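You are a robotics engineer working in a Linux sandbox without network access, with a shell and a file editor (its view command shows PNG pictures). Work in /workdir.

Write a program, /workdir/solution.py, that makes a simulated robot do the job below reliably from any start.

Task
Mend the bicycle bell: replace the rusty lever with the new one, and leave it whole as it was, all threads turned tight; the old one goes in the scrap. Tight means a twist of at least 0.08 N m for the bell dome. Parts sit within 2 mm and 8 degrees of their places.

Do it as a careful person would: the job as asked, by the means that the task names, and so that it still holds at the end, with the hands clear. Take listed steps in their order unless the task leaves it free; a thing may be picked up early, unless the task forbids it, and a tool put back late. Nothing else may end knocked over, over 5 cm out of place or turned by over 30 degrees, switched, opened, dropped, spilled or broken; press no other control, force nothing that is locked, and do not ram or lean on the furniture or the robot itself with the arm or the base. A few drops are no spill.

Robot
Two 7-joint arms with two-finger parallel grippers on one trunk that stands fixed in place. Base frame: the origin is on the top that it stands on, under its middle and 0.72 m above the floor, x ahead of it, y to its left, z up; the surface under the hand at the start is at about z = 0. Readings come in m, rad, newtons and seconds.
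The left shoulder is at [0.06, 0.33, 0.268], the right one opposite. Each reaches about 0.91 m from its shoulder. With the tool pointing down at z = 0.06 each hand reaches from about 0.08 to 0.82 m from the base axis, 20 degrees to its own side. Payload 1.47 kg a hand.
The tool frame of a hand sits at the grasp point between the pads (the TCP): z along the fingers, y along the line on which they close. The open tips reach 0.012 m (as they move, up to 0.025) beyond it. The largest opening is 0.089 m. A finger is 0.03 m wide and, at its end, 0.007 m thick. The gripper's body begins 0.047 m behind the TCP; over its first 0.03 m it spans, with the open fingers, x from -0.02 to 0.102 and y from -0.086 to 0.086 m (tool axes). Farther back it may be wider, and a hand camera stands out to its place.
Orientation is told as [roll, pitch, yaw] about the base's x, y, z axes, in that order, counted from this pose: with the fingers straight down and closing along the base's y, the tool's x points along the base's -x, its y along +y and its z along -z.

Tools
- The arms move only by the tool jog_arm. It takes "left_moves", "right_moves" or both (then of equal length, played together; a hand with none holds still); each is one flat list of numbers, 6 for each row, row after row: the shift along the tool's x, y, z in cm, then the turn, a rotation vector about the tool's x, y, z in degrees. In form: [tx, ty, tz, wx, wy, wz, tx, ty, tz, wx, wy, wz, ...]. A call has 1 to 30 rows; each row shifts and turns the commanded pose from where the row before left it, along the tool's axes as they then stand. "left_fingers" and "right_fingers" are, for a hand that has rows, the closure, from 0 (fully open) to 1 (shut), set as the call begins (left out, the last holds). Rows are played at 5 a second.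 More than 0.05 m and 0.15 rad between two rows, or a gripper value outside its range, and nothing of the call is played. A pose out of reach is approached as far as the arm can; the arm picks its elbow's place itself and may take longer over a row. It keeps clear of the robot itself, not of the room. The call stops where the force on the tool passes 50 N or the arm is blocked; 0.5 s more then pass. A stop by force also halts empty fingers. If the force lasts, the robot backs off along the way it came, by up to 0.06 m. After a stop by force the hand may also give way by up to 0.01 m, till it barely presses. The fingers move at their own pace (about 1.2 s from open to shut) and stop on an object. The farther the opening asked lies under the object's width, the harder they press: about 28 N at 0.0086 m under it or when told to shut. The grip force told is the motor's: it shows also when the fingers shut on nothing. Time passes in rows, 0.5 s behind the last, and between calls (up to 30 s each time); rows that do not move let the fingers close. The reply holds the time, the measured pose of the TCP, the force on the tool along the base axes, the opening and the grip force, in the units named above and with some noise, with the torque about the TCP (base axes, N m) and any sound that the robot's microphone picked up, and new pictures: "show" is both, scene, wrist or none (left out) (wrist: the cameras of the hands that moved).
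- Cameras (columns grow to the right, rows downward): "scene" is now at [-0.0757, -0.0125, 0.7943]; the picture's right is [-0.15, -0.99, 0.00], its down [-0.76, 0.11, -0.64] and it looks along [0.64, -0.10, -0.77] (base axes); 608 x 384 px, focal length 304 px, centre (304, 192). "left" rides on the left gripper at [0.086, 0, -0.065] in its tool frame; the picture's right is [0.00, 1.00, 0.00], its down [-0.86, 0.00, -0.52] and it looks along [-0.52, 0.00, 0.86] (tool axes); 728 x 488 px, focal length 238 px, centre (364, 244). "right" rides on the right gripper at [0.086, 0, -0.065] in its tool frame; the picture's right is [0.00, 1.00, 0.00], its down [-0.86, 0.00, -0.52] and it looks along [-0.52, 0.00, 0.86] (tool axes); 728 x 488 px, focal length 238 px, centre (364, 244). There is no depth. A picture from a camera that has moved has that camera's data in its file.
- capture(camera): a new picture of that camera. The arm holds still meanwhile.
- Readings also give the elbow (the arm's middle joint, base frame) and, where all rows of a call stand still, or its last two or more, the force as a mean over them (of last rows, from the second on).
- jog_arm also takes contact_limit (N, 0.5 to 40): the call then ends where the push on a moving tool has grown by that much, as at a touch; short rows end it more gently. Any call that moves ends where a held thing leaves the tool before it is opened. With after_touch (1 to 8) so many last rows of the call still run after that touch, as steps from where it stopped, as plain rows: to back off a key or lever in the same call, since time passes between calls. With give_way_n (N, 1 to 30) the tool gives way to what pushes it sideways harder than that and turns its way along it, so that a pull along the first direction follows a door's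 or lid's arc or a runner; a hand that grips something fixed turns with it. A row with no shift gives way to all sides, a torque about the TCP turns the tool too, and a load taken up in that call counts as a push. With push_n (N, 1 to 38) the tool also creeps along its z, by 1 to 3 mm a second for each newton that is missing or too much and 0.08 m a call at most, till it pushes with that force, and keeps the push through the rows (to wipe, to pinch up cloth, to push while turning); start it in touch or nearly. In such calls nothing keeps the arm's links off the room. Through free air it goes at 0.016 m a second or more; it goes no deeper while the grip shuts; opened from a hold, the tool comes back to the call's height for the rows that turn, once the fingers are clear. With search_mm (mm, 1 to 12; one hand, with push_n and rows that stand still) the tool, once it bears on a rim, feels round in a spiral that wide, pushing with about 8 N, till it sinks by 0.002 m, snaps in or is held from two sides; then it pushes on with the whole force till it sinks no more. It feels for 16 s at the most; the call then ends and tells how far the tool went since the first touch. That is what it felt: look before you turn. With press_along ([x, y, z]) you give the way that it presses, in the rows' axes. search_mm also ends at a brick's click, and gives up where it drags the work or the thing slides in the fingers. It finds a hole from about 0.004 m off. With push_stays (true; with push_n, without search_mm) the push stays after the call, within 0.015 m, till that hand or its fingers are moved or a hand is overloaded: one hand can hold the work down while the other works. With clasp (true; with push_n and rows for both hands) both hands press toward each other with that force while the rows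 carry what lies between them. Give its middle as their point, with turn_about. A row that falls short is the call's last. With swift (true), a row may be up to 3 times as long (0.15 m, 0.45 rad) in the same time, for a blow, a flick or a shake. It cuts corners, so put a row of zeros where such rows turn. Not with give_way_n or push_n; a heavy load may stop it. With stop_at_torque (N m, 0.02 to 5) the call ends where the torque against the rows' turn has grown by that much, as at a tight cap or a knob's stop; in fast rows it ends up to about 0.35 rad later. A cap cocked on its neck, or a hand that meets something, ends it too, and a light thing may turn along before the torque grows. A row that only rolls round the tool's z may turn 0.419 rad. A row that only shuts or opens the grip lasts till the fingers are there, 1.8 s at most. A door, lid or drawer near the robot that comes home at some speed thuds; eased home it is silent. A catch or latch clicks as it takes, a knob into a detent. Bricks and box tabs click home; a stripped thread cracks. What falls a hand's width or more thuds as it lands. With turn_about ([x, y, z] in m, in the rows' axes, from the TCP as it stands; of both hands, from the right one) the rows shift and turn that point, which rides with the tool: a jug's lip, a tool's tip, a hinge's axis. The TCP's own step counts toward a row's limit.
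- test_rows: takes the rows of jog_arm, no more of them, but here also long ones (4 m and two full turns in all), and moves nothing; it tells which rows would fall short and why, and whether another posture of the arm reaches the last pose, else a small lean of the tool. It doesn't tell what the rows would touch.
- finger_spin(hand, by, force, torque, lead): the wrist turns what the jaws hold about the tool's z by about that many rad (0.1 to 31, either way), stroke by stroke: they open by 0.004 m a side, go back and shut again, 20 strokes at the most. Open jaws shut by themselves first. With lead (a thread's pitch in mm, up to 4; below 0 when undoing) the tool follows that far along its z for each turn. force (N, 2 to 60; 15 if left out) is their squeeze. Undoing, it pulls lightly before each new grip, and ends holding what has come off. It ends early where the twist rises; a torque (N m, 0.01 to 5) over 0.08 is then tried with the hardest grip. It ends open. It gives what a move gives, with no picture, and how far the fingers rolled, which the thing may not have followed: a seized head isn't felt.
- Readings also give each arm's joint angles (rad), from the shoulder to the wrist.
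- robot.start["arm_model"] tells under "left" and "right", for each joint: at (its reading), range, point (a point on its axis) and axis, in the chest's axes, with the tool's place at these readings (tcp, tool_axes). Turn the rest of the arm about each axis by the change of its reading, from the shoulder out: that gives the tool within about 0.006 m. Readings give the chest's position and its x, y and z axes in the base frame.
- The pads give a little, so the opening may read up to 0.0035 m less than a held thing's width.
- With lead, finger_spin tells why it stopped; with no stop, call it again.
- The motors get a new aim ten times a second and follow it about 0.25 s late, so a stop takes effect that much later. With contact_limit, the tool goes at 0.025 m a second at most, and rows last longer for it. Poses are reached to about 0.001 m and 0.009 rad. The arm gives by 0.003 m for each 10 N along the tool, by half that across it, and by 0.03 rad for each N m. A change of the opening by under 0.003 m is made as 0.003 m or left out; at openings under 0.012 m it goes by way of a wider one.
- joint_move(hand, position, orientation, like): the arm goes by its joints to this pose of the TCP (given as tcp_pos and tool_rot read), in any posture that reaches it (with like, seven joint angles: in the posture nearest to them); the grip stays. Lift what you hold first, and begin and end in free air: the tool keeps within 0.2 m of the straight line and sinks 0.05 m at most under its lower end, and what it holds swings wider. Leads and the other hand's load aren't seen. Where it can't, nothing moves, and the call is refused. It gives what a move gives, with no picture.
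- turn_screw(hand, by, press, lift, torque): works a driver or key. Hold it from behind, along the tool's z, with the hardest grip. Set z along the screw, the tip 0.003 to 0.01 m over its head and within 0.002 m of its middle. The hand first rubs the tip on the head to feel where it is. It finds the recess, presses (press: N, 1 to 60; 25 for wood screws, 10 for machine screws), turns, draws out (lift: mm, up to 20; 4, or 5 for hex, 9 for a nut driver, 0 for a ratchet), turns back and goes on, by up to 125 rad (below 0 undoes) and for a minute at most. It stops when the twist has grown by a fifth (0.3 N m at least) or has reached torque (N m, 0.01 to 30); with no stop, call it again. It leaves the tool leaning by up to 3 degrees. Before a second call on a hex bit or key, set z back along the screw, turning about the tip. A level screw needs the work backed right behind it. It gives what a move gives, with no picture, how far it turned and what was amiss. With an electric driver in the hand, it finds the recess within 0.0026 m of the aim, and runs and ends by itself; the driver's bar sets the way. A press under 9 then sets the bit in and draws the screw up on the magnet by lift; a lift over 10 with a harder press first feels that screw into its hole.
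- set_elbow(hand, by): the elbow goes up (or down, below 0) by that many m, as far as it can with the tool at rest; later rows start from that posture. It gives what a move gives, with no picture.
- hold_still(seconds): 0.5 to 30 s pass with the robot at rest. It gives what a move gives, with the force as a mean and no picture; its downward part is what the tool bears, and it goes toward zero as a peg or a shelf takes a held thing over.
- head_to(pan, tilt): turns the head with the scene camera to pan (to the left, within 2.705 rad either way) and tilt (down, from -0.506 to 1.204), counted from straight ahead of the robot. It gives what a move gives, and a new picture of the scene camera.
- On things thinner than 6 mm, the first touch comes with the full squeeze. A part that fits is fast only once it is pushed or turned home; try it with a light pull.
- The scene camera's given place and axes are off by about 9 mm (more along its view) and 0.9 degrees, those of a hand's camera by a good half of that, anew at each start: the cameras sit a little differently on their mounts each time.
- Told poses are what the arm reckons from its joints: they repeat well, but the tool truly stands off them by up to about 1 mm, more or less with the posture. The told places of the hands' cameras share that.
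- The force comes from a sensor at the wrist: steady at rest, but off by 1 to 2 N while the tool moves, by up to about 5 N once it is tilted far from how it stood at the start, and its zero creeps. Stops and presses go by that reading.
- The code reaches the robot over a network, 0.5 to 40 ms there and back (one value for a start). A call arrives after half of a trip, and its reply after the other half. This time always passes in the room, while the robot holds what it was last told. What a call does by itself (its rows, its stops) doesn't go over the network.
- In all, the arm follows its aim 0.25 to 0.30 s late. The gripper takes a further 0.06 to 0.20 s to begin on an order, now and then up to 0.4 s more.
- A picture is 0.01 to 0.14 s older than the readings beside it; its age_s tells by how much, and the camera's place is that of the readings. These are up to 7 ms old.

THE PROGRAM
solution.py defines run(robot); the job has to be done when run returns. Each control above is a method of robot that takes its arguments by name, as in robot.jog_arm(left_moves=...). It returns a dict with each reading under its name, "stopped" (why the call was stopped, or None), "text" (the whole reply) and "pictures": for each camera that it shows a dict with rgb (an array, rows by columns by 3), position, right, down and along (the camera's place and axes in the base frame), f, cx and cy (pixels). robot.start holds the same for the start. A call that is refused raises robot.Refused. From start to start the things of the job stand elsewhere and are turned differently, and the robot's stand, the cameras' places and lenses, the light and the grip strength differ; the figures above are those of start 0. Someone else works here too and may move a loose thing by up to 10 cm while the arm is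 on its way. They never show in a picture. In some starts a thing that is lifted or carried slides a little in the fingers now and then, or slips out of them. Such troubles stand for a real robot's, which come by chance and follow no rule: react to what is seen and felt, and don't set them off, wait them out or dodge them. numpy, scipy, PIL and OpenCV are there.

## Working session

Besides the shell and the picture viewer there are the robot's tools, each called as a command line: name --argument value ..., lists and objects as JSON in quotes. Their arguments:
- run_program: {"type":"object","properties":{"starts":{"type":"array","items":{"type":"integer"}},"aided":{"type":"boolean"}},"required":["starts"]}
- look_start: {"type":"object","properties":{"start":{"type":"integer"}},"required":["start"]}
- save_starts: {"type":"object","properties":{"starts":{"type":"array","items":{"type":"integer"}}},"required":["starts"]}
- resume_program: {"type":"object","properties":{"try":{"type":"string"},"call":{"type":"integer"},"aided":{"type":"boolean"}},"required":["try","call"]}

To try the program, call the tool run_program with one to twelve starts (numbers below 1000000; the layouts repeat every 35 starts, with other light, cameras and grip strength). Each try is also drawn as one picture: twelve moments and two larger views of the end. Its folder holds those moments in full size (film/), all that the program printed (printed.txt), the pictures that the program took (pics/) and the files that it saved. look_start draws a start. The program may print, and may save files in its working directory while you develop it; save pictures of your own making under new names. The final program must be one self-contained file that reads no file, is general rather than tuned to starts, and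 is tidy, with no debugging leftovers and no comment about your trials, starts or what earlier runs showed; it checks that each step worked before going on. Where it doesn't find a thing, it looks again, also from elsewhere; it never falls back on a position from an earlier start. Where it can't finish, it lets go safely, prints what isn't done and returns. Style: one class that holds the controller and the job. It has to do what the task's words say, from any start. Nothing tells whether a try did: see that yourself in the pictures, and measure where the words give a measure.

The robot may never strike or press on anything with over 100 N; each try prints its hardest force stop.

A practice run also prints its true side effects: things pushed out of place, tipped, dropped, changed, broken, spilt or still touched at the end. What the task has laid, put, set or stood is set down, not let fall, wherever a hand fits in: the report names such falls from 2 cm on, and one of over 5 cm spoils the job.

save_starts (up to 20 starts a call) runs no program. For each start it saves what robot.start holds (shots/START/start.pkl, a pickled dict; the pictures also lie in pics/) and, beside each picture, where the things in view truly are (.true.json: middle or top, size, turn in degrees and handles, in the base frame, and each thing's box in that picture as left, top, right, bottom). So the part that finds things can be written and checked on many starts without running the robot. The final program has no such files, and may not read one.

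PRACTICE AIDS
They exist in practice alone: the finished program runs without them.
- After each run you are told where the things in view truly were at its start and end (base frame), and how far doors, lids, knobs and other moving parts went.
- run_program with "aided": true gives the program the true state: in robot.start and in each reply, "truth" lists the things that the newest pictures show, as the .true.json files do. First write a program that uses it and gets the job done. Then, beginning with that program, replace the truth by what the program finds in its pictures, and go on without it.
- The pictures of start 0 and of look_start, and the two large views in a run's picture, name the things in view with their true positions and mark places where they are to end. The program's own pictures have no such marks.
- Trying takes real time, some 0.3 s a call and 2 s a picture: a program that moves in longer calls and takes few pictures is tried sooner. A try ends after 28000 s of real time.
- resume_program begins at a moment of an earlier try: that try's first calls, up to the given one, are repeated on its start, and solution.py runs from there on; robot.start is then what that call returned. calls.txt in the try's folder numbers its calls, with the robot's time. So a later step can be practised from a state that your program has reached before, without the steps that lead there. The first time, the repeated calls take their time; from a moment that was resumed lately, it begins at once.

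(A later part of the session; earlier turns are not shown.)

View /workdir/view/a.png

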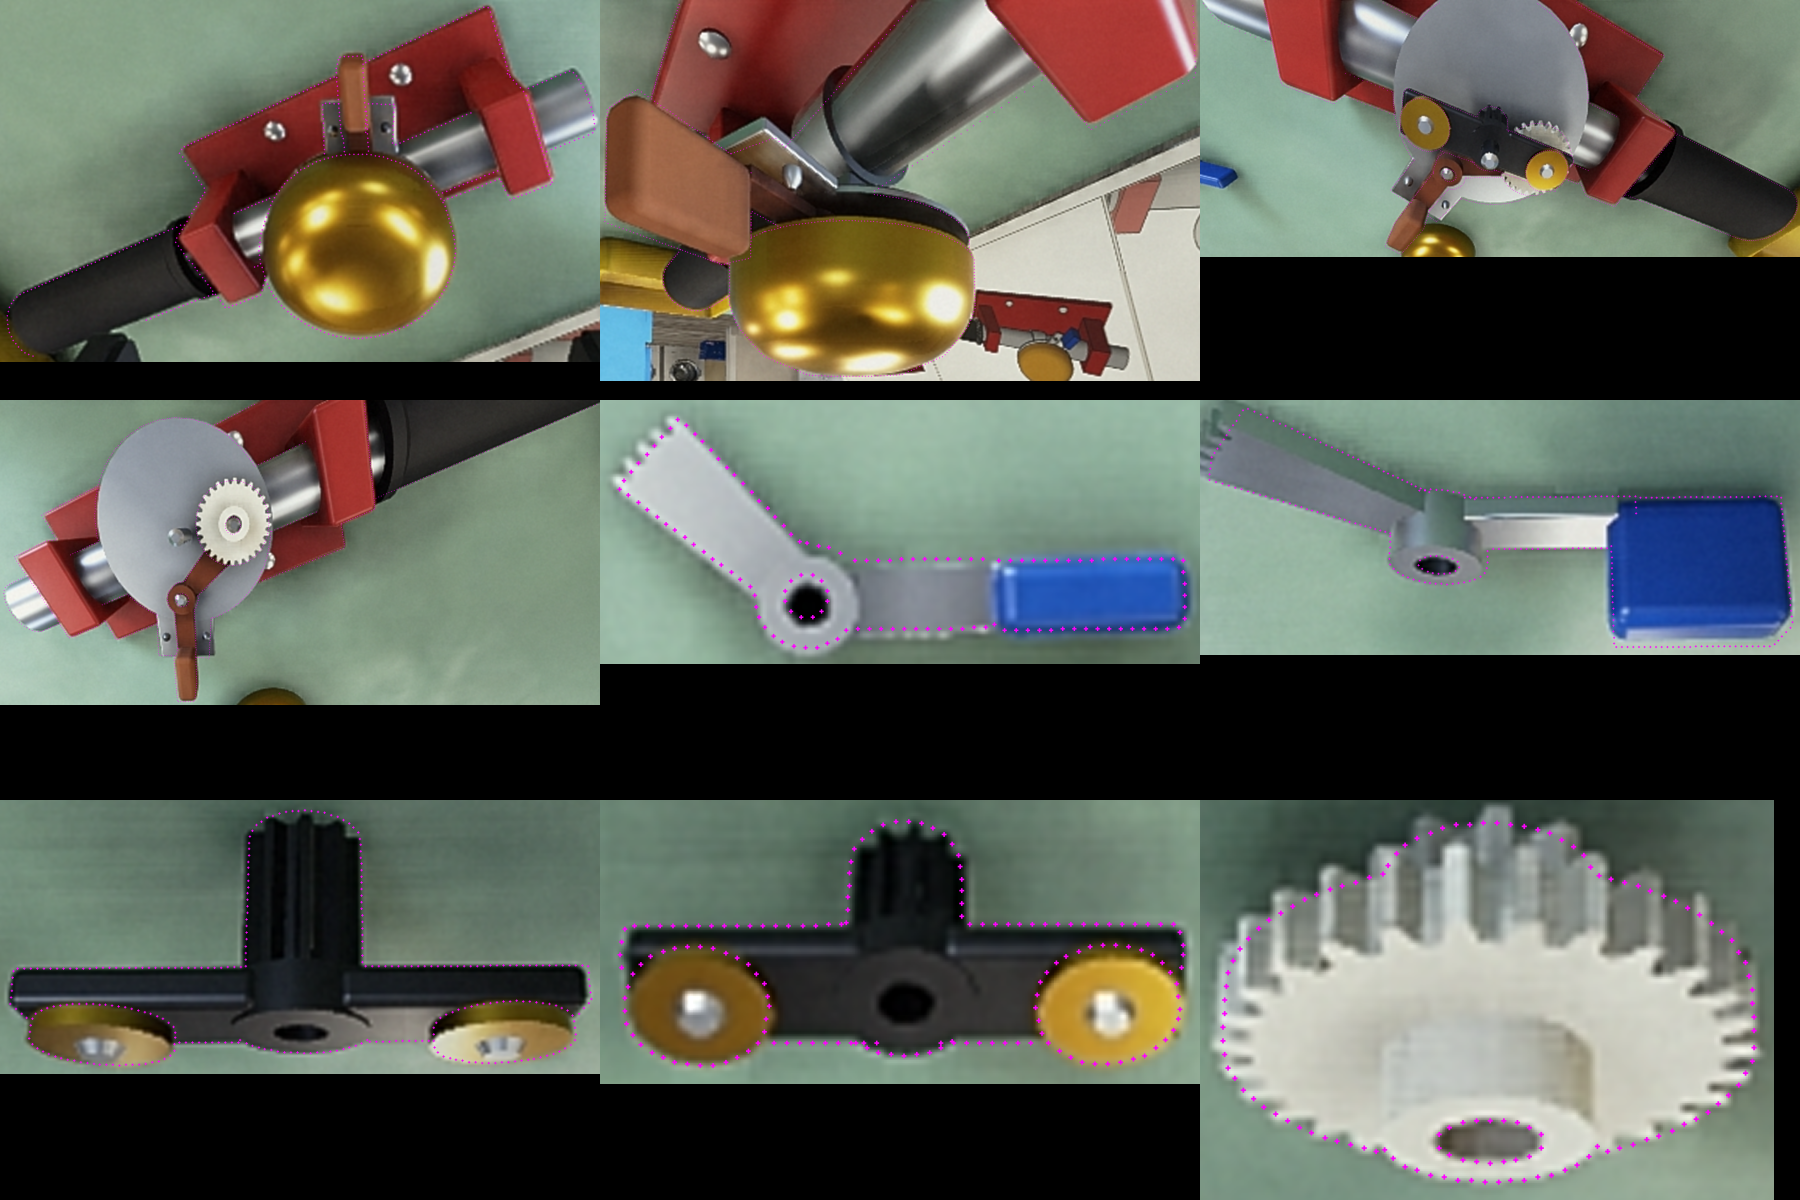

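```bash
cd /workdir; ls dev runs; cat dev/core.py
```

```text
dev:
ba.py
core.py
dims.pkl
dims.py
e1.py
geo.py
kin.py
layouts.py
lib.py
mont.py

runs:
003_start0
004_start13
005_start0
006_start0
007_start0
008_start0
009_start0
010_start0
011_start0
012_start0
013_start9
import cv2
import numpy as np
from scipy.spatial import ConvexHull
from scipy.spatial.transform import Rotation

MM = 0.001
DEG = np.pi / 180


# ---------------------------------------------------------------- poses (4 x 4 matrices)

def pose(position=(0, 0, 0), rotation=None):
    matrix = np.eye(4)
    matrix[:3, 3] = position
    if rotation is not None:
        matrix[:3, :3] = rotation
    return matrix


def shift(x=0.0, y=0.0, z=0.0):
    return pose((x, y, z))


def turn(x=0.0, y=0.0, z=0.0):
    return pose(rotation=Rotation.from_rotvec([x, y, z]).as_matrix())


def inverse(matrix):
    return np.linalg.inv(matrix)


def apply(matrix, points):
    return np.asarray(points) @ matrix[:3, :3].T + matrix[:3, 3]


def yaw_of(matrix):
    return np.arctan2(matrix[1, 0], matrix[0, 0])


def wrap(angle, period=2 * np.pi):
    return (angle + period / 2) % period - period / 2


def rotation_between(a, b):
    """The rotation vector, in the axes of pose a, that turns it into pose b."""
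    return Rotation.from_matrix(a[:3, :3].T @ b[:3, :3]).as_rotvec()


# ---------------------------------------------------------------- shapes of the things

class Solid:
    """A convex piece of one colour. Its corners are given in mm and kept in m."""

    def __init__(self, colour, corners, turned=0.0):
        self.colour = colour
        self.corners = apply(turn(z=turned), np.array(corners, float) * MM)
        self.planes = np.unique(ConvexHull(self.corners).equations.round(7), axis=0)

    def entry(self, origin, rays):
        """How far along each ray the solid begins; infinite where the ray misses it."""
        height = self.planes[:, :3] @ origin + self.planes[:, 3]
        slope = rays @ self.planes[:, :3].T
        reach = -height / np.where(np.abs(slope) < 1e-12, 1e-12, slope)
        near = np.where(slope < 0, reach, 0).max(1)
        far = np.where(slope >= 0, reach, np.inf).min(1)
        return np.where(near < far, near, np.inf)

    def distance(self, points):
        """A lower bound of each point's distance from the solid; below 0 inside it."""
        return (points @ self.planes[:, :3].T + self.planes[:, 3]).max(1)


def box(xs, ys, zs):
    return [(x, y, z) for x in xs for y in ys for z in zs]


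def lathe(profile, x=0.0, y=0.0, sides=36):
    """Corners of a body of revolution about an upright axis, from (radius, height) pairs."""
    angles = np.arange(sides) * 2 * np.pi / sides
    return [(x + r * np.cos(a), y + r * np.sin(a), z) for r, z in profile for a in angles]


def disc(radius, bottom, top, x=0.0, y=0.0):
    return lathe([(radius, bottom), (radius, top)], x, y, 36 if radius > 8 else 20)


def rod(radius, start, end, height):
    """Corners of a level cylinder along x."""
    return [(z, y, x + height) for x, y, z in disc(radius, start, end)]


COLOURS = {
    "table": (155, 190, 160), "red": (160, 45, 45), "gold": (170, 125, 20), "blue": (35, 85, 190),
    "rust": (140, 72, 45), "ochre": (190, 140, 35), "yellow": (210, 170, 35), "cream": (215, 212, 195),
    "paper": (215, 212, 205), "steel": (150, 152, 160), "black": (35, 35, 38),
}
PALETTE = list(COLOURS)
RGB = np.array(list(COLOURS.values()), float)


# ---------------------------------------------------------------- pictures

class View:
    """A picture with its camera. The mount is the pose of the true camera in the told one."""

    def __init__(self, picture, mount=None):
        self.rgb = np.asarray(picture["rgb"], np.float32)
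        axes = np.array([picture["right"], picture["down"], picture["along"]], float).T
        self.told = pose(picture["position"], Rotation.from_matrix(axes).as_matrix())
        self.camera = self.told if mount is None else self.told @ mount
        self.focal = picture["f"]
        self.centre = np.array([picture["cx"], picture["cy"]]) - 0.5
        self.size = np.array(self.rgb.shape[1::-1])
        self.covers = []

    def project(self, points, camera=None):
        local = apply(inverse(self.camera if camera is None else camera), points)
        return local[..., :2] / np.maximum(local[..., 2:], 1e-3) * self.focal + self.centre

    def rays(self, pixels):
        flat = (np.asarray(pixels, float) - self.centre) / self.focal
        rays = np.concatenate([flat, np.ones_like(flat[..., :1])], -1) @ self.camera[:3, :3].T
        return rays / np.linalg.norm(rays, axis=-1, keepdims=True)

    def inside(self, pixels, border=2):
        return ((pixels >= border) & (pixels < self.size - 1 - border)).all(-1)

    def sample(self, pixels, image=None):
        grid = np.ascontiguousarray(pixels, np.float32)
        return cv2.remap(self.rgb if image is None else image, grid, None, cv2.INTER_LINEAR,
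                         borderMode=cv2.BORDER_REPLICATE)

    def cast(self, pixels, bodies):
        """The distance and colour of the first solid that each pixel shows."""
        rays = self.rays(pixels)
        depth, colour = np.full(len(rays), np.inf), np.zeros(len(rays), int)
        for solids, place in bodies:
            origin, local = apply(inverse(place), self.camera[:3, 3]), rays @ place[:3, :3]
            for solid in solids:
                entry = solid.entry(origin, local)
                colour[entry < depth] = PALETTE.index(solid.colour)
                depth = np.minimum(depth, entry)
        return depth, colour

    def outline(self, solids, place, others=(), spacing=2.0):
        """The visible colour edges of a body: points in its frame, normals, and both colours."""
        points, normals, inner = [], [], []
        for solid in solids:
            pixels = self.project(apply(place, solid.corners))
            ring = cv2.convexHull(pixels.astype(np.float32), returnPoints=False)[:, 0]
            ring = np.append(ring, ring[0])
            sides = np.diff(pixels[ring], axis=0)
            run = np.append(0, np.cumsum(np.linalg.norm(sides, axis=1)))
            stops = np.arange(spacing / 2, run[-1], max(spacing, run[-1] / 300))
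            side = sides[np.searchsorted(run, stops, "right") - 1]
            points.append(np.stack([np.interp(stops, run, c) for c in solid.corners[ring].T], 1))
            normals.append(side[:, ::-1] * [1, -1] / np.linalg.norm(side, axis=1, keepdims=True))
            inner.append(np.full(len(stops), PALETTE.index(solid.colour)))
        points, normals, inner = (np.concatenate(a) for a in (points, normals, inner))
        world = apply(place, points)
        pixels = self.project(world)
        bodies = [(solids, place), *others, *self.covers]
        depth, _ = self.cast(pixels, bodies)
        _, outer = self.cast(pixels + 1.5 * normals, bodies)
        _, within = self.cast(pixels - 1.5 * normals, bodies)
        keep = depth > np.linalg.norm(world - self.camera[:3, 3], axis=1) - 1.5 * MM
        keep &= (outer != inner) & (within == inner) & self.inside(pixels)
        for side in (-3, 3):
            keep &= np.isinf(self.cast(pixels + side * normals, self.covers)[0])
        return points[keep], normals[keep], inner[keep], outer[keep]

    def edge_strength(self, pixels, normals, inner, outer, offsets):
        """How much the picture changes from the inner to the outer colour, along each normal."""
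        spots = pixels[:, None] + offsets[:, None] * normals[:, None]
        across, along = 0.75 * normals[:, None], 0.6 * normals[:, None, ::-1] * [1, -1]
        step = sum(self.sample(spots + across + side) - self.sample(spots - across + side)
                   for side in (along, -along)) / 2
        expected = RGB[outer] - RGB[inner]
        lighter = expected.mean(1, keepdims=True)
        tint = expected - lighter
        vivid = np.linalg.norm(tint, axis=1, keepdims=True)
        tinted = np.einsum("nkc,nc->nk", step, tint / np.maximum(vivid, 20))
        light = step.mean(2)
        light = np.where(np.abs(lighter) > 70, light * np.sign(lighter), np.abs(light))
        return tinted + light * np.where(vivid > 60, 0.25, 0.8)

    def match(self, solids, place, others, reach):
        """Pairs a body's edges with those of the picture: points, normals, pixels and weights."""
        points, normals, inner, outer = self.outline(solids, place, others)
        if not len(points):
            return points, normals, normals, np.zeros(0)
        pixels = self.project(apply(place, points))
        offsets = np.arange(-reach, reach + 0.1, 0.5)
        strength = self.edge_strength(pixels, normals, inner, outer, offsets)
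        found = (strength * np.exp(-0.5 * (offsets / reach) ** 2)).argmax(1)
        best = np.clip(found, 1, len(offsets) - 2)
        before, peak, after = (strength[np.arange(len(best)), best + k] for k in (-1, 0, 1))
        fraction = np.clip((after - before) / np.maximum(2 * (2 * peak - before - after), 1e-3), -1, 1)
        weight = np.clip((peak - 4) / 25, 0, 1) * (found == best)
        return points, normals, pixels + (offsets[best] + 0.5 * fraction)[:, None] * normals, weight


def fit(views, solids, placed, spread, others=(), mounted=None, reaches=(5, 3, 2, 2)):
    """Finds the numbers for which the body at placed(numbers) lies on the edges of the pictures.

    spread tells how far each number may be from 0; mounted(numbers), if given, is the camera's
    mount. Returns the numbers and the share of the outline that was found where it belongs.
    """
    numbers, spread, share = np.zeros(len(spread)), np.array(spread), 0.0

    def misses(values, matches):
        place = placed(values)
        cameras = [view.told @ mounted(values) if mounted else view.camera for view in views]
        return np.concatenate([((view.project(apply(place, points), camera) - pixels) * normals).sum(1)
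                               for view, camera, (points, normals, pixels, _) in zip(views, cameras, matches)])

    for reach in reaches:
        if mounted:
            for view in views:
                view.camera = view.told @ mounted(numbers)
        matches = [view.match(solids, placed(numbers), others, reach) for view in views]
        trust = np.concatenate([match[3] for match in matches])
        if len(trust) < 12:
            return numbers, 0.0
        for _ in range(4):
            miss = misses(numbers, matches)
            slopes = np.stack([(misses(numbers + 0.01 * step, matches) - miss) / 0.01
                               for step in np.diag(spread)], 1)
            weighted = slopes.T * trust / (1 + (miss / (0.3 * reach)) ** 2)
            numbers = numbers - spread * np.linalg.solve(weighted @ slopes + np.eye(len(spread)),
                                                         weighted @ miss + numbers / spread)
        share = np.mean((trust > 0.15) & (np.abs(misses(numbers, matches)) < 1.0))
    return numbers, share
```

```bash
cd /workdir; cat dev/lib.py; cat dev/dims.py; cat dev/kin.py; cat dev/layouts.py
```

```text
import numpy as np, cv2, pickle
from scipy.spatial.transform import Rotation as Rot
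R0=np.diag([-1.,1,-1])
CAM_P=np.array([0.086,0,-0.065])
def rz(a): return Rot.from_euler('z',a).as_matrix()
def down(yaw,tilt=0): return rz(yaw)@R0@Rot.from_euler('y',tilt).as_matrix()
class B:
    def __init__(s,robot,hand='right'):
        s.r=robot; s.h=hand; s.last=robot.start; s.sync()
    def sync(s):
        s.p,s.R=s.pose()
    def pose(s):
        return np.array(s.last[s.h+'_tcp_pos']), Rot.from_euler('xyz',s.last[s.h+'_tool_rot']).as_matrix()@R0
    def say(s,tag=''):
        l=s.last;h=s.h
        extra=[x for x in l['text'].split('\n') if not x.startswith(('left_','right_','time','chest','head'))]
        print(tag,'t',l['time'],l[h+'_tcp_pos'],l[h+'_tool_rot'],'F',l[h+'_ft_force'],'T',l[h+'_ft_torque'],'w',l[h+'_grip_width'],l[h+'_gripper_force'],'q',l[h+'_joint angles'],l['stopped'],extra)
    def jog(s,rows,fingers=None,**k):
        a={s.h+'_moves':[float(x) for x in np.ravel(rows)]}
        if fingers is not None: a[s.h+'_fingers']=float(fingers)
        s.last=s.r.jog_arm(**a,**k); return s.last
    def go(s,p,R=None,step=0.04,astep=0.14,fingers=None,tail=0,**k):
        p=np.array(p,float); R=s.R if R is None else R
        rv=Rot.from_matrix(s.R.T@R).as_rotvec()
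        n=int(max(1,np.ceil(np.linalg.norm(p-s.p)/step),np.ceil(np.linalg.norm(rv)/astep)))
        rows=[];Rc=s.R
        for i in range(n):
            rows.append(np.r_[Rc.T@(p-s.p)/n*100,np.degrees(rv/n)]); Rc=Rc@Rot.from_rotvec(rv/n).as_matrix()
        rows+=[np.zeros(6)]*tail
        for i in range(0,len(rows),30):
            s.jog(rows[i:i+30],fingers,**k)
            if s.last['stopped']: break
        if s.last['stopped'] or 'out of reach' in s.last['text'] or 'push_n' in k: s.sync()
        else: s.p,s.R=p,R
        return s.last
    def grip(s,w,n=1,**k):
        return s.jog(np.zeros((n,6)),np.clip(1-w/0.089,0,1),**k)
    def cam_to(s,c,R,**k): return s.go(np.array(c)-R@CAM_P,R,**k)
    def snap(s,name=None,cam=None):
        cam=cam or s.h
        r=s.r.capture(camera=cam); pic=r['pictures'][cam]
        if name:
            cv2.imwrite(name+'.png',pic['rgb'][...,::-1])
            pickle.dump(dict(pic=pic,last={k:v for k,v in s.last.items() if k!='pictures'},truth=r.get('truth')),open(name+'.pkl','wb'))
        s.truth=r.get('truth')
        return pic
import sys; sys.path.insert(0,'/workdir/dev')
from core import *
import pickle
D=dict(px0=-68,px1=68,pw=34,pz=6,b0=-57,b1=-43,b2=48,b3=62,bw=15,bz=60,barz=45,barr=11,barx=-72,gr=14,g0=66,g1=140,dr=28,dz0=64,dz=66,tw=10.3,tl=38.5,ta=-111,
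 R=29,dome0=71.3,s1=11,r2=27.5,s2=16.5,r3=22,s3=21.5,r4=12,s4=24.8,s5=25.7,
 lp=19,gx=15.3,gy=-3,hub=4.8,hubz=6,hole=2.2,aw=3,az=3,p0=17,p1=35,pwid=3.5,ph=14,sa=140,sl=20,sw0=2.5,sw1=4.3,
 sbar=22,sbw=5,sz0=12.5,sz1=15.5,boss=5.5,bossz=16,wx=16.5,wr=5.5,wz0=15.5,wz1=17,pin=4.5,
 G=10.4,gz0=4,gz1=8,gh=4.5,ghz=12,la=-111)
def stand(d):
    return [Solid('red',box((d['px0'],d['px1']),(-d['pw'],d['pw']),(0,d['pz']))),
      Solid('red',box((d['b0'],d['b1']),(-d['bw'],d['bw']),(3,d['bz']))),Solid('red',box((d['b2'],d['b3']),(-d['bw'],d['bw']),(3,d['bz']))),
      Solid('steel',rod(d['barr'],d['barx'],70,d['barz'])),Solid('black',rod(d['gr'],d['g0'],d['g1'],d['barz'])),
      Solid('steel',disc(d['dr'],d['dz0'],d['dz'])),Solid('steel',box((20,d['tl']),(-d['tw'],d['tw']),(d['dz0'],d['dz'])),d['ta']*DEG)]
def dome(d): return [Solid('gold',lathe([(d['R'],0),(d['R'],d['s1']),(d['r2'],d['s2']),(d['r3'],d['s3']),(d['r4'],d['s4']),(2,d['s5'])]))]
def lever(d,a,b,hole=True):
    return [Solid(a,disc(d['hub'],0,d['hubz'])),Solid(a,box((0,d['p0']+2),(-d['aw'],d['aw']),(0,d['az']))),
      Solid(a,box((0,),(-d['sw0'],d['sw0']),(0,d['az']))+box((d['sl'],),(-d['sw1'],d['sw1']),(0,d['az'])),d['sa']*DEG),
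      Solid(b,box((d['p0'],d['p1']),(-d['pwid'],d['pwid']),(0,d['ph']))),Solid('black' if hole else 'steel',disc(d['hole'],d['hubz'],d['hubz']+.05))]
def striker(d):
    return [Solid('black',box((-d['sbar'],d['sbar']),(-d['sbw'],d['sbw']),(d['sz0'],d['sz1']))),Solid('black',disc(d['boss'],d['sz0'],d['bossz'])),Solid('black',disc(d['pin'],0,d['sz0']))]+[Solid('ochre',disc(d['wr'],d['wz0'],d['wz1'],s*d['wx'])) for s in(-1,1)]
def gear(d,hole=True): return [Solid('cream',disc(d['G'],d['gz0'],d['gz1'])),Solid('cream',disc(d['gh'],0,d['ghz'])),Solid('black' if hole else 'steel',disc(d['hole'],d['ghz'],d['ghz']+.05))]
def fingers(w):
    h=w/2/MM; t=np.interp(w,[0,.02,.04,.058,.07,.089],[25,25.7,24.6,21.9,19.1,12.6])
    return [Solid('black',box((-17,17),(s*(h-1),s*(h+13)),(t-60,t+1))) for s in(-1,1)]+[Solid('black',box((-22,22),(s*(h+3),s*(h+45)),(t-110,t-40))) for s in(-1,1)]
def loadv(f,h='right'):
    k=pickle.load(open(f'/workdir/runs/{f}.pkl','rb')); v=View(k['pic']); l=k['last']
    v.tool=pose(l[h+'_tcp_pos'],Rotation.from_euler('xyz',l[h+'_tool_rot']).as_matrix()@np.diag([-1.,1,-1]))
    v.covers=[(fingers(l[h+'_grip_width']),v.tool)]; v.name=f; return v
def draw(v,bodies,s=3,box_=None,pad=12):
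    im=cv2.resize(v.rgb[...,::-1].astype('uint8'),None,fx=s,fy=s,interpolation=cv2.INTER_CUBIC); A=[]
    for i,(so,T) in enumerate(bodies):
        p,n,a,b=v.outline(so,T,bodies[:i]+bodies[i+1:]); uv=(v.project(apply(T,p))+.5)*s-.5; A.append(uv)
        for x,y in uv: cv2.circle(im,(int(round(x)),int(round(y))),1 if s>2 else 0,(255,0,255),-1)
    if box_ is None:
        A=np.concatenate(A); c=(A.min(0)+A.max(0))/2; box_=np.r_[A.min(0)-pad,A.max(0)+pad]
    x0,y0,x1,y1=np.maximum(np.array(box_),0).astype(int); return im[y0:y1,x0:x1]
def tile(L,cols,w,h,out):
    o=[]
    for i in L:
        k=min(w/i.shape[1],h/i.shape[0]); i=cv2.resize(i,None,fx=k,fy=k,interpolation=cv2.INTER_AREA)[:h,:w]; o.append(cv2.copyMakeBorder(i,0,h-i.shape[0],0,w-i.shape[1],0))
    while len(o)%cols: o.append(o[0]*0)
    cv2.imwrite(out,np.vstack([np.hstack(o[k:k+cols]) for k in range(0,len(o),cols)]))
if __name__=='__main__':
    D.update(mx=4.06,my=2.35,mz=-1.61,rx=.458,ry=.089,rz=.382,X=550,Y=-70,A=0,LX=384.6,LY=-176.7,LA=1,SX=470,SY=-280,SA=0,GX=411,GY=-280,DX=549,DY=-200)
    groups={'dome':['003_start0/bell0','003_start0/bell1','003_start0/lev0','006_start0/pre','005_start0/side0','005_start0/side1','007_start0/pre'],
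      'in':[f'008_start0/in{i}' for i in range(6)],'g':[f'009_start0/g{i}' for i in range(5)],'e':[f'009_start0/e{i}' for i in range(5)],
      'lev':['003_start0/lev1','003_start0/lev2','003_start0/lev3','003_start0/lev4','005_start0/lside0','005_start0/lside1'],
      'ts':[f'009_start0/ts{i}' for i in range(3)],'tg':[f'009_start0/tg{i}' for i in range(3)]}
    V={g:[loadv(f) for f in fs] for g,fs in groups.items()}
    def mount(d): return shift(d['mx']*MM,d['my']*MM,d['mz']*MM)@turn(d['rx']*DEG,d['ry']*DEG,d['rz']*DEG)
    def at(x,y,z,a=0): return shift(x*MM,y*MM,z*MM)@turn(z=a*DEG)
    def scenes(d):
        B=at(d['X'],d['Y'],0,d['A']); S=(stand(d),B); L=(lever(d,'rust','rust',False),B@turn(z=d['ta']*DEG)@at(d['lp'],0,d['dz'],d['la']-d['ta']))
        G=(gear(d,False),B@at(d['gx'],d['gy'],d['dz'])); K=(striker(d),B@at(0,0,d['dz']))
        return {'dome':[S,L,(dome(d),B@at(0,0,d['dome0']))],'in':[S,L,G,K],'g':[S,L,G],'e':[S],'lev':[(lever(d,'steel','blue'),at(d['LX'],d['LY'],0,d['LA']))],'ts':[(striker(d),at(d['SX'],d['SY'],0,d['SA']))],'tg':[(gear(d),at(d['GX'],d['GY'],0))]}
    keys=[k for k in D if k not in('dz','dome0','r2','r3','r4','ph')]; D0=dict(D)
    for it,reach in enumerate((8,6,4,3,2,2,2)):
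        sc=scenes(D); M=[]
        for g,vs in V.items():
            for v in vs:
                v.camera=v.told@mount(D)
                for i,(so,T) in enumerate(sc[g]):
                    p,n,px,w=v.match(so,T,sc[g][:i]+sc[g][i+1:],reach)
                    if not len(p): continue
                    # express each sample as an affine mix of near corners so that dimensions can move it
                    C=np.concatenate([s.corners for s in so]); own=np.concatenate([[k]*len(s.corners) for k,s in enumerate(so)])
                    dist=np.stack([np.abs(s.distance(p)) for s in so],1).argmin(1); W=np.zeros((len(p),len(C)))
                    for k,s in enumerate(so):
                        m=dist==k
                        if not m.any(): continue
                        uv=v.project(apply(T,s.corners)); ring=cv2.convexHull(uv.astype('f'),returnPoints=False)[:,0]; a=s.corners[ring]; b=np.roll(a,-1,0)
                        t=np.clip(((p[m,None]-a)*(b-a)).sum(2)/((b-a)**2).sum(1),0,1); e=np.linalg.norm(a+t[...,None]*(b-a)-p[m,None],axis=2); j=e.argmin(1); t=t[np.arange(len(j)),j]
                        o=np.flatnonzero(own==k)[0]; r=np.flatnonzero(m); W[r,o+ring[j]]+=1-t; W[r,o+np.roll(ring,-1)[j]]+=t; w[r[e.min(1)>1e-5]]=0
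                    M.append((g,v,i,W,n,px,w))
        def res(d):
            sc=scenes(d); m=mount(d); C={(g,i):apply(T,np.concatenate([s.corners for s in so])) for g in sc for i,(so,T) in enumerate(sc[g])}
            return np.concatenate([((v.project(W@C[g,i],v.told@m)-px)*n).sum(1) for g,v,i,W,n,px,w in M])
        w=np.concatenate([m[-1] for m in M]); r=res(D); J=np.stack([(res({**D,k:D[k]+.01})-r)/.01 for k in keys],1); x=np.zeros(len(keys)); x0=np.array([D[k]-D0[k] for k in keys])
        for _ in range(8):
            e=r+J@x; A=J.T*w/(1+(e/(.3*reach))**2); x-=np.linalg.solve(A@J+np.eye(len(x))*1,A@e+(x+x0)*1)
        for k,u in zip(keys,x): D[k]+=u
        print(reach,len(r),np.median(np.abs(r+J@x)[w>.3]))
    print({k:round(float(v),2) for k,v in D.items()}); pickle.dump(D,open('/workdir/dev/dims.pkl','wb'))
    sc=scenes(D); L=[]
    for g,i in [('dome',1),('dome',5),('in',2),('g',3),('lev',2),('lev',4),('ts',1),('ts',2),('tg',1)]:
        v=V[g][i]; v.camera=v.told@mount(D); L.append(draw(v,sc[g],4))
    tile(L,3,600,400,'/workdir/view/a.png')
import pickle,numpy as np
from scipy.spatial.transform import Rotation as Rot
from scipy.optimize import least_squares
R0=np.diag([-1.,1,-1])
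def rz(a): return Rot.from_euler('z',a).as_matrix()
def down(yaw,tilt=0): return rz(yaw)@R0@Rot.from_euler('y',tilt).as_matrix()
D=pickle.load(open('/workdir/shots/0/start.pkl','rb'))
def fk(h,q):
    m=D['arm_model'][h]; R=np.eye(3); t=np.array(D['chest position']); pts=[]
    for a,p,u,v in zip(m['at'],m['point'],m['axis'],q):
        p=np.array(p); pts.append(R@p+t); r=Rot.from_rotvec(np.array(u)*(v-a)).as_matrix(); t=t+R@(p-r@p); R=R@r
    return R@m['tcp']+t,R@np.array(m['tool_axes']).T,np.array(pts)
def ik(h,p,R,q0):
    def f(q):
        a,b,_=fk(h,q); return np.r_[a-p,0.3*Rot.from_matrix(b@R.T).as_rotvec(),0.003*q[2]]
    r=np.array(D['arm_model'][h]['range']); s=least_squares(f,q0,bounds=(r[:,0],r[:,1])); return s.x,np.linalg.norm(s.fun[:6])
if __name__=='__main__':
    np.set_printoptions(precision=3,suppress=True)
    for h in('right','left'): print(h,fk(h,np.zeros(7)))
    for r,z in [(.12,.03),(.16,.03),(.19,.03),(.222,.03),(.222,.1),(.222,.2),(.222,.3),(.3,.03),(.5,.1),(.68,.03),(.7,.1),(.72,.03)]:
        q,e=ik('right',np.array([.06+r,-.33,z]),down(np.pi),[0,0,0,2.3,0,.8,0]); print(r,z,q,round(e,4),fk('right',q)[2][3])
import json,pickle,numpy as np,cv2
for s in range(35):
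    T={}
    for c in ('scene','left','right'):
        for t in json.load(open(f'shots/{s}/pics/000_{c}.true.json'))['things']: T[t['name']]=t
    d=pickle.load(open(f'shots/{s}/start.pkl','rb'))
    print(s,'L',d['left_tcp_pos'],'R',d['right_tcp_pos'],d['head pan, tilt'],d['chest position'], d['pictures']['left']['f'],d['pictures']['right']['f'],d['pictures']['scene']['f'])
    for n,t in T.items(): print('    ',n,t.get('centre',t.get('top')),t['size'],t['yaw'],t.get('tilt'))
ims=[cv2.imread(f'shots/{s}/pics/000_scene.png') for s in range(35)]
for s,i in enumerate(ims): cv2.putText(i,str(s),(5,25),0,0.8,(0,0,255),2)
ims.append(ims[0]*0)
for k in range(4):
    a=ims[9*k:9*k+9]
    cv2.imwrite(f'view/scenes{k}.png',np.vstack([np.hstack(a[3*i:3*i+3]) for i in range(3)]))
```

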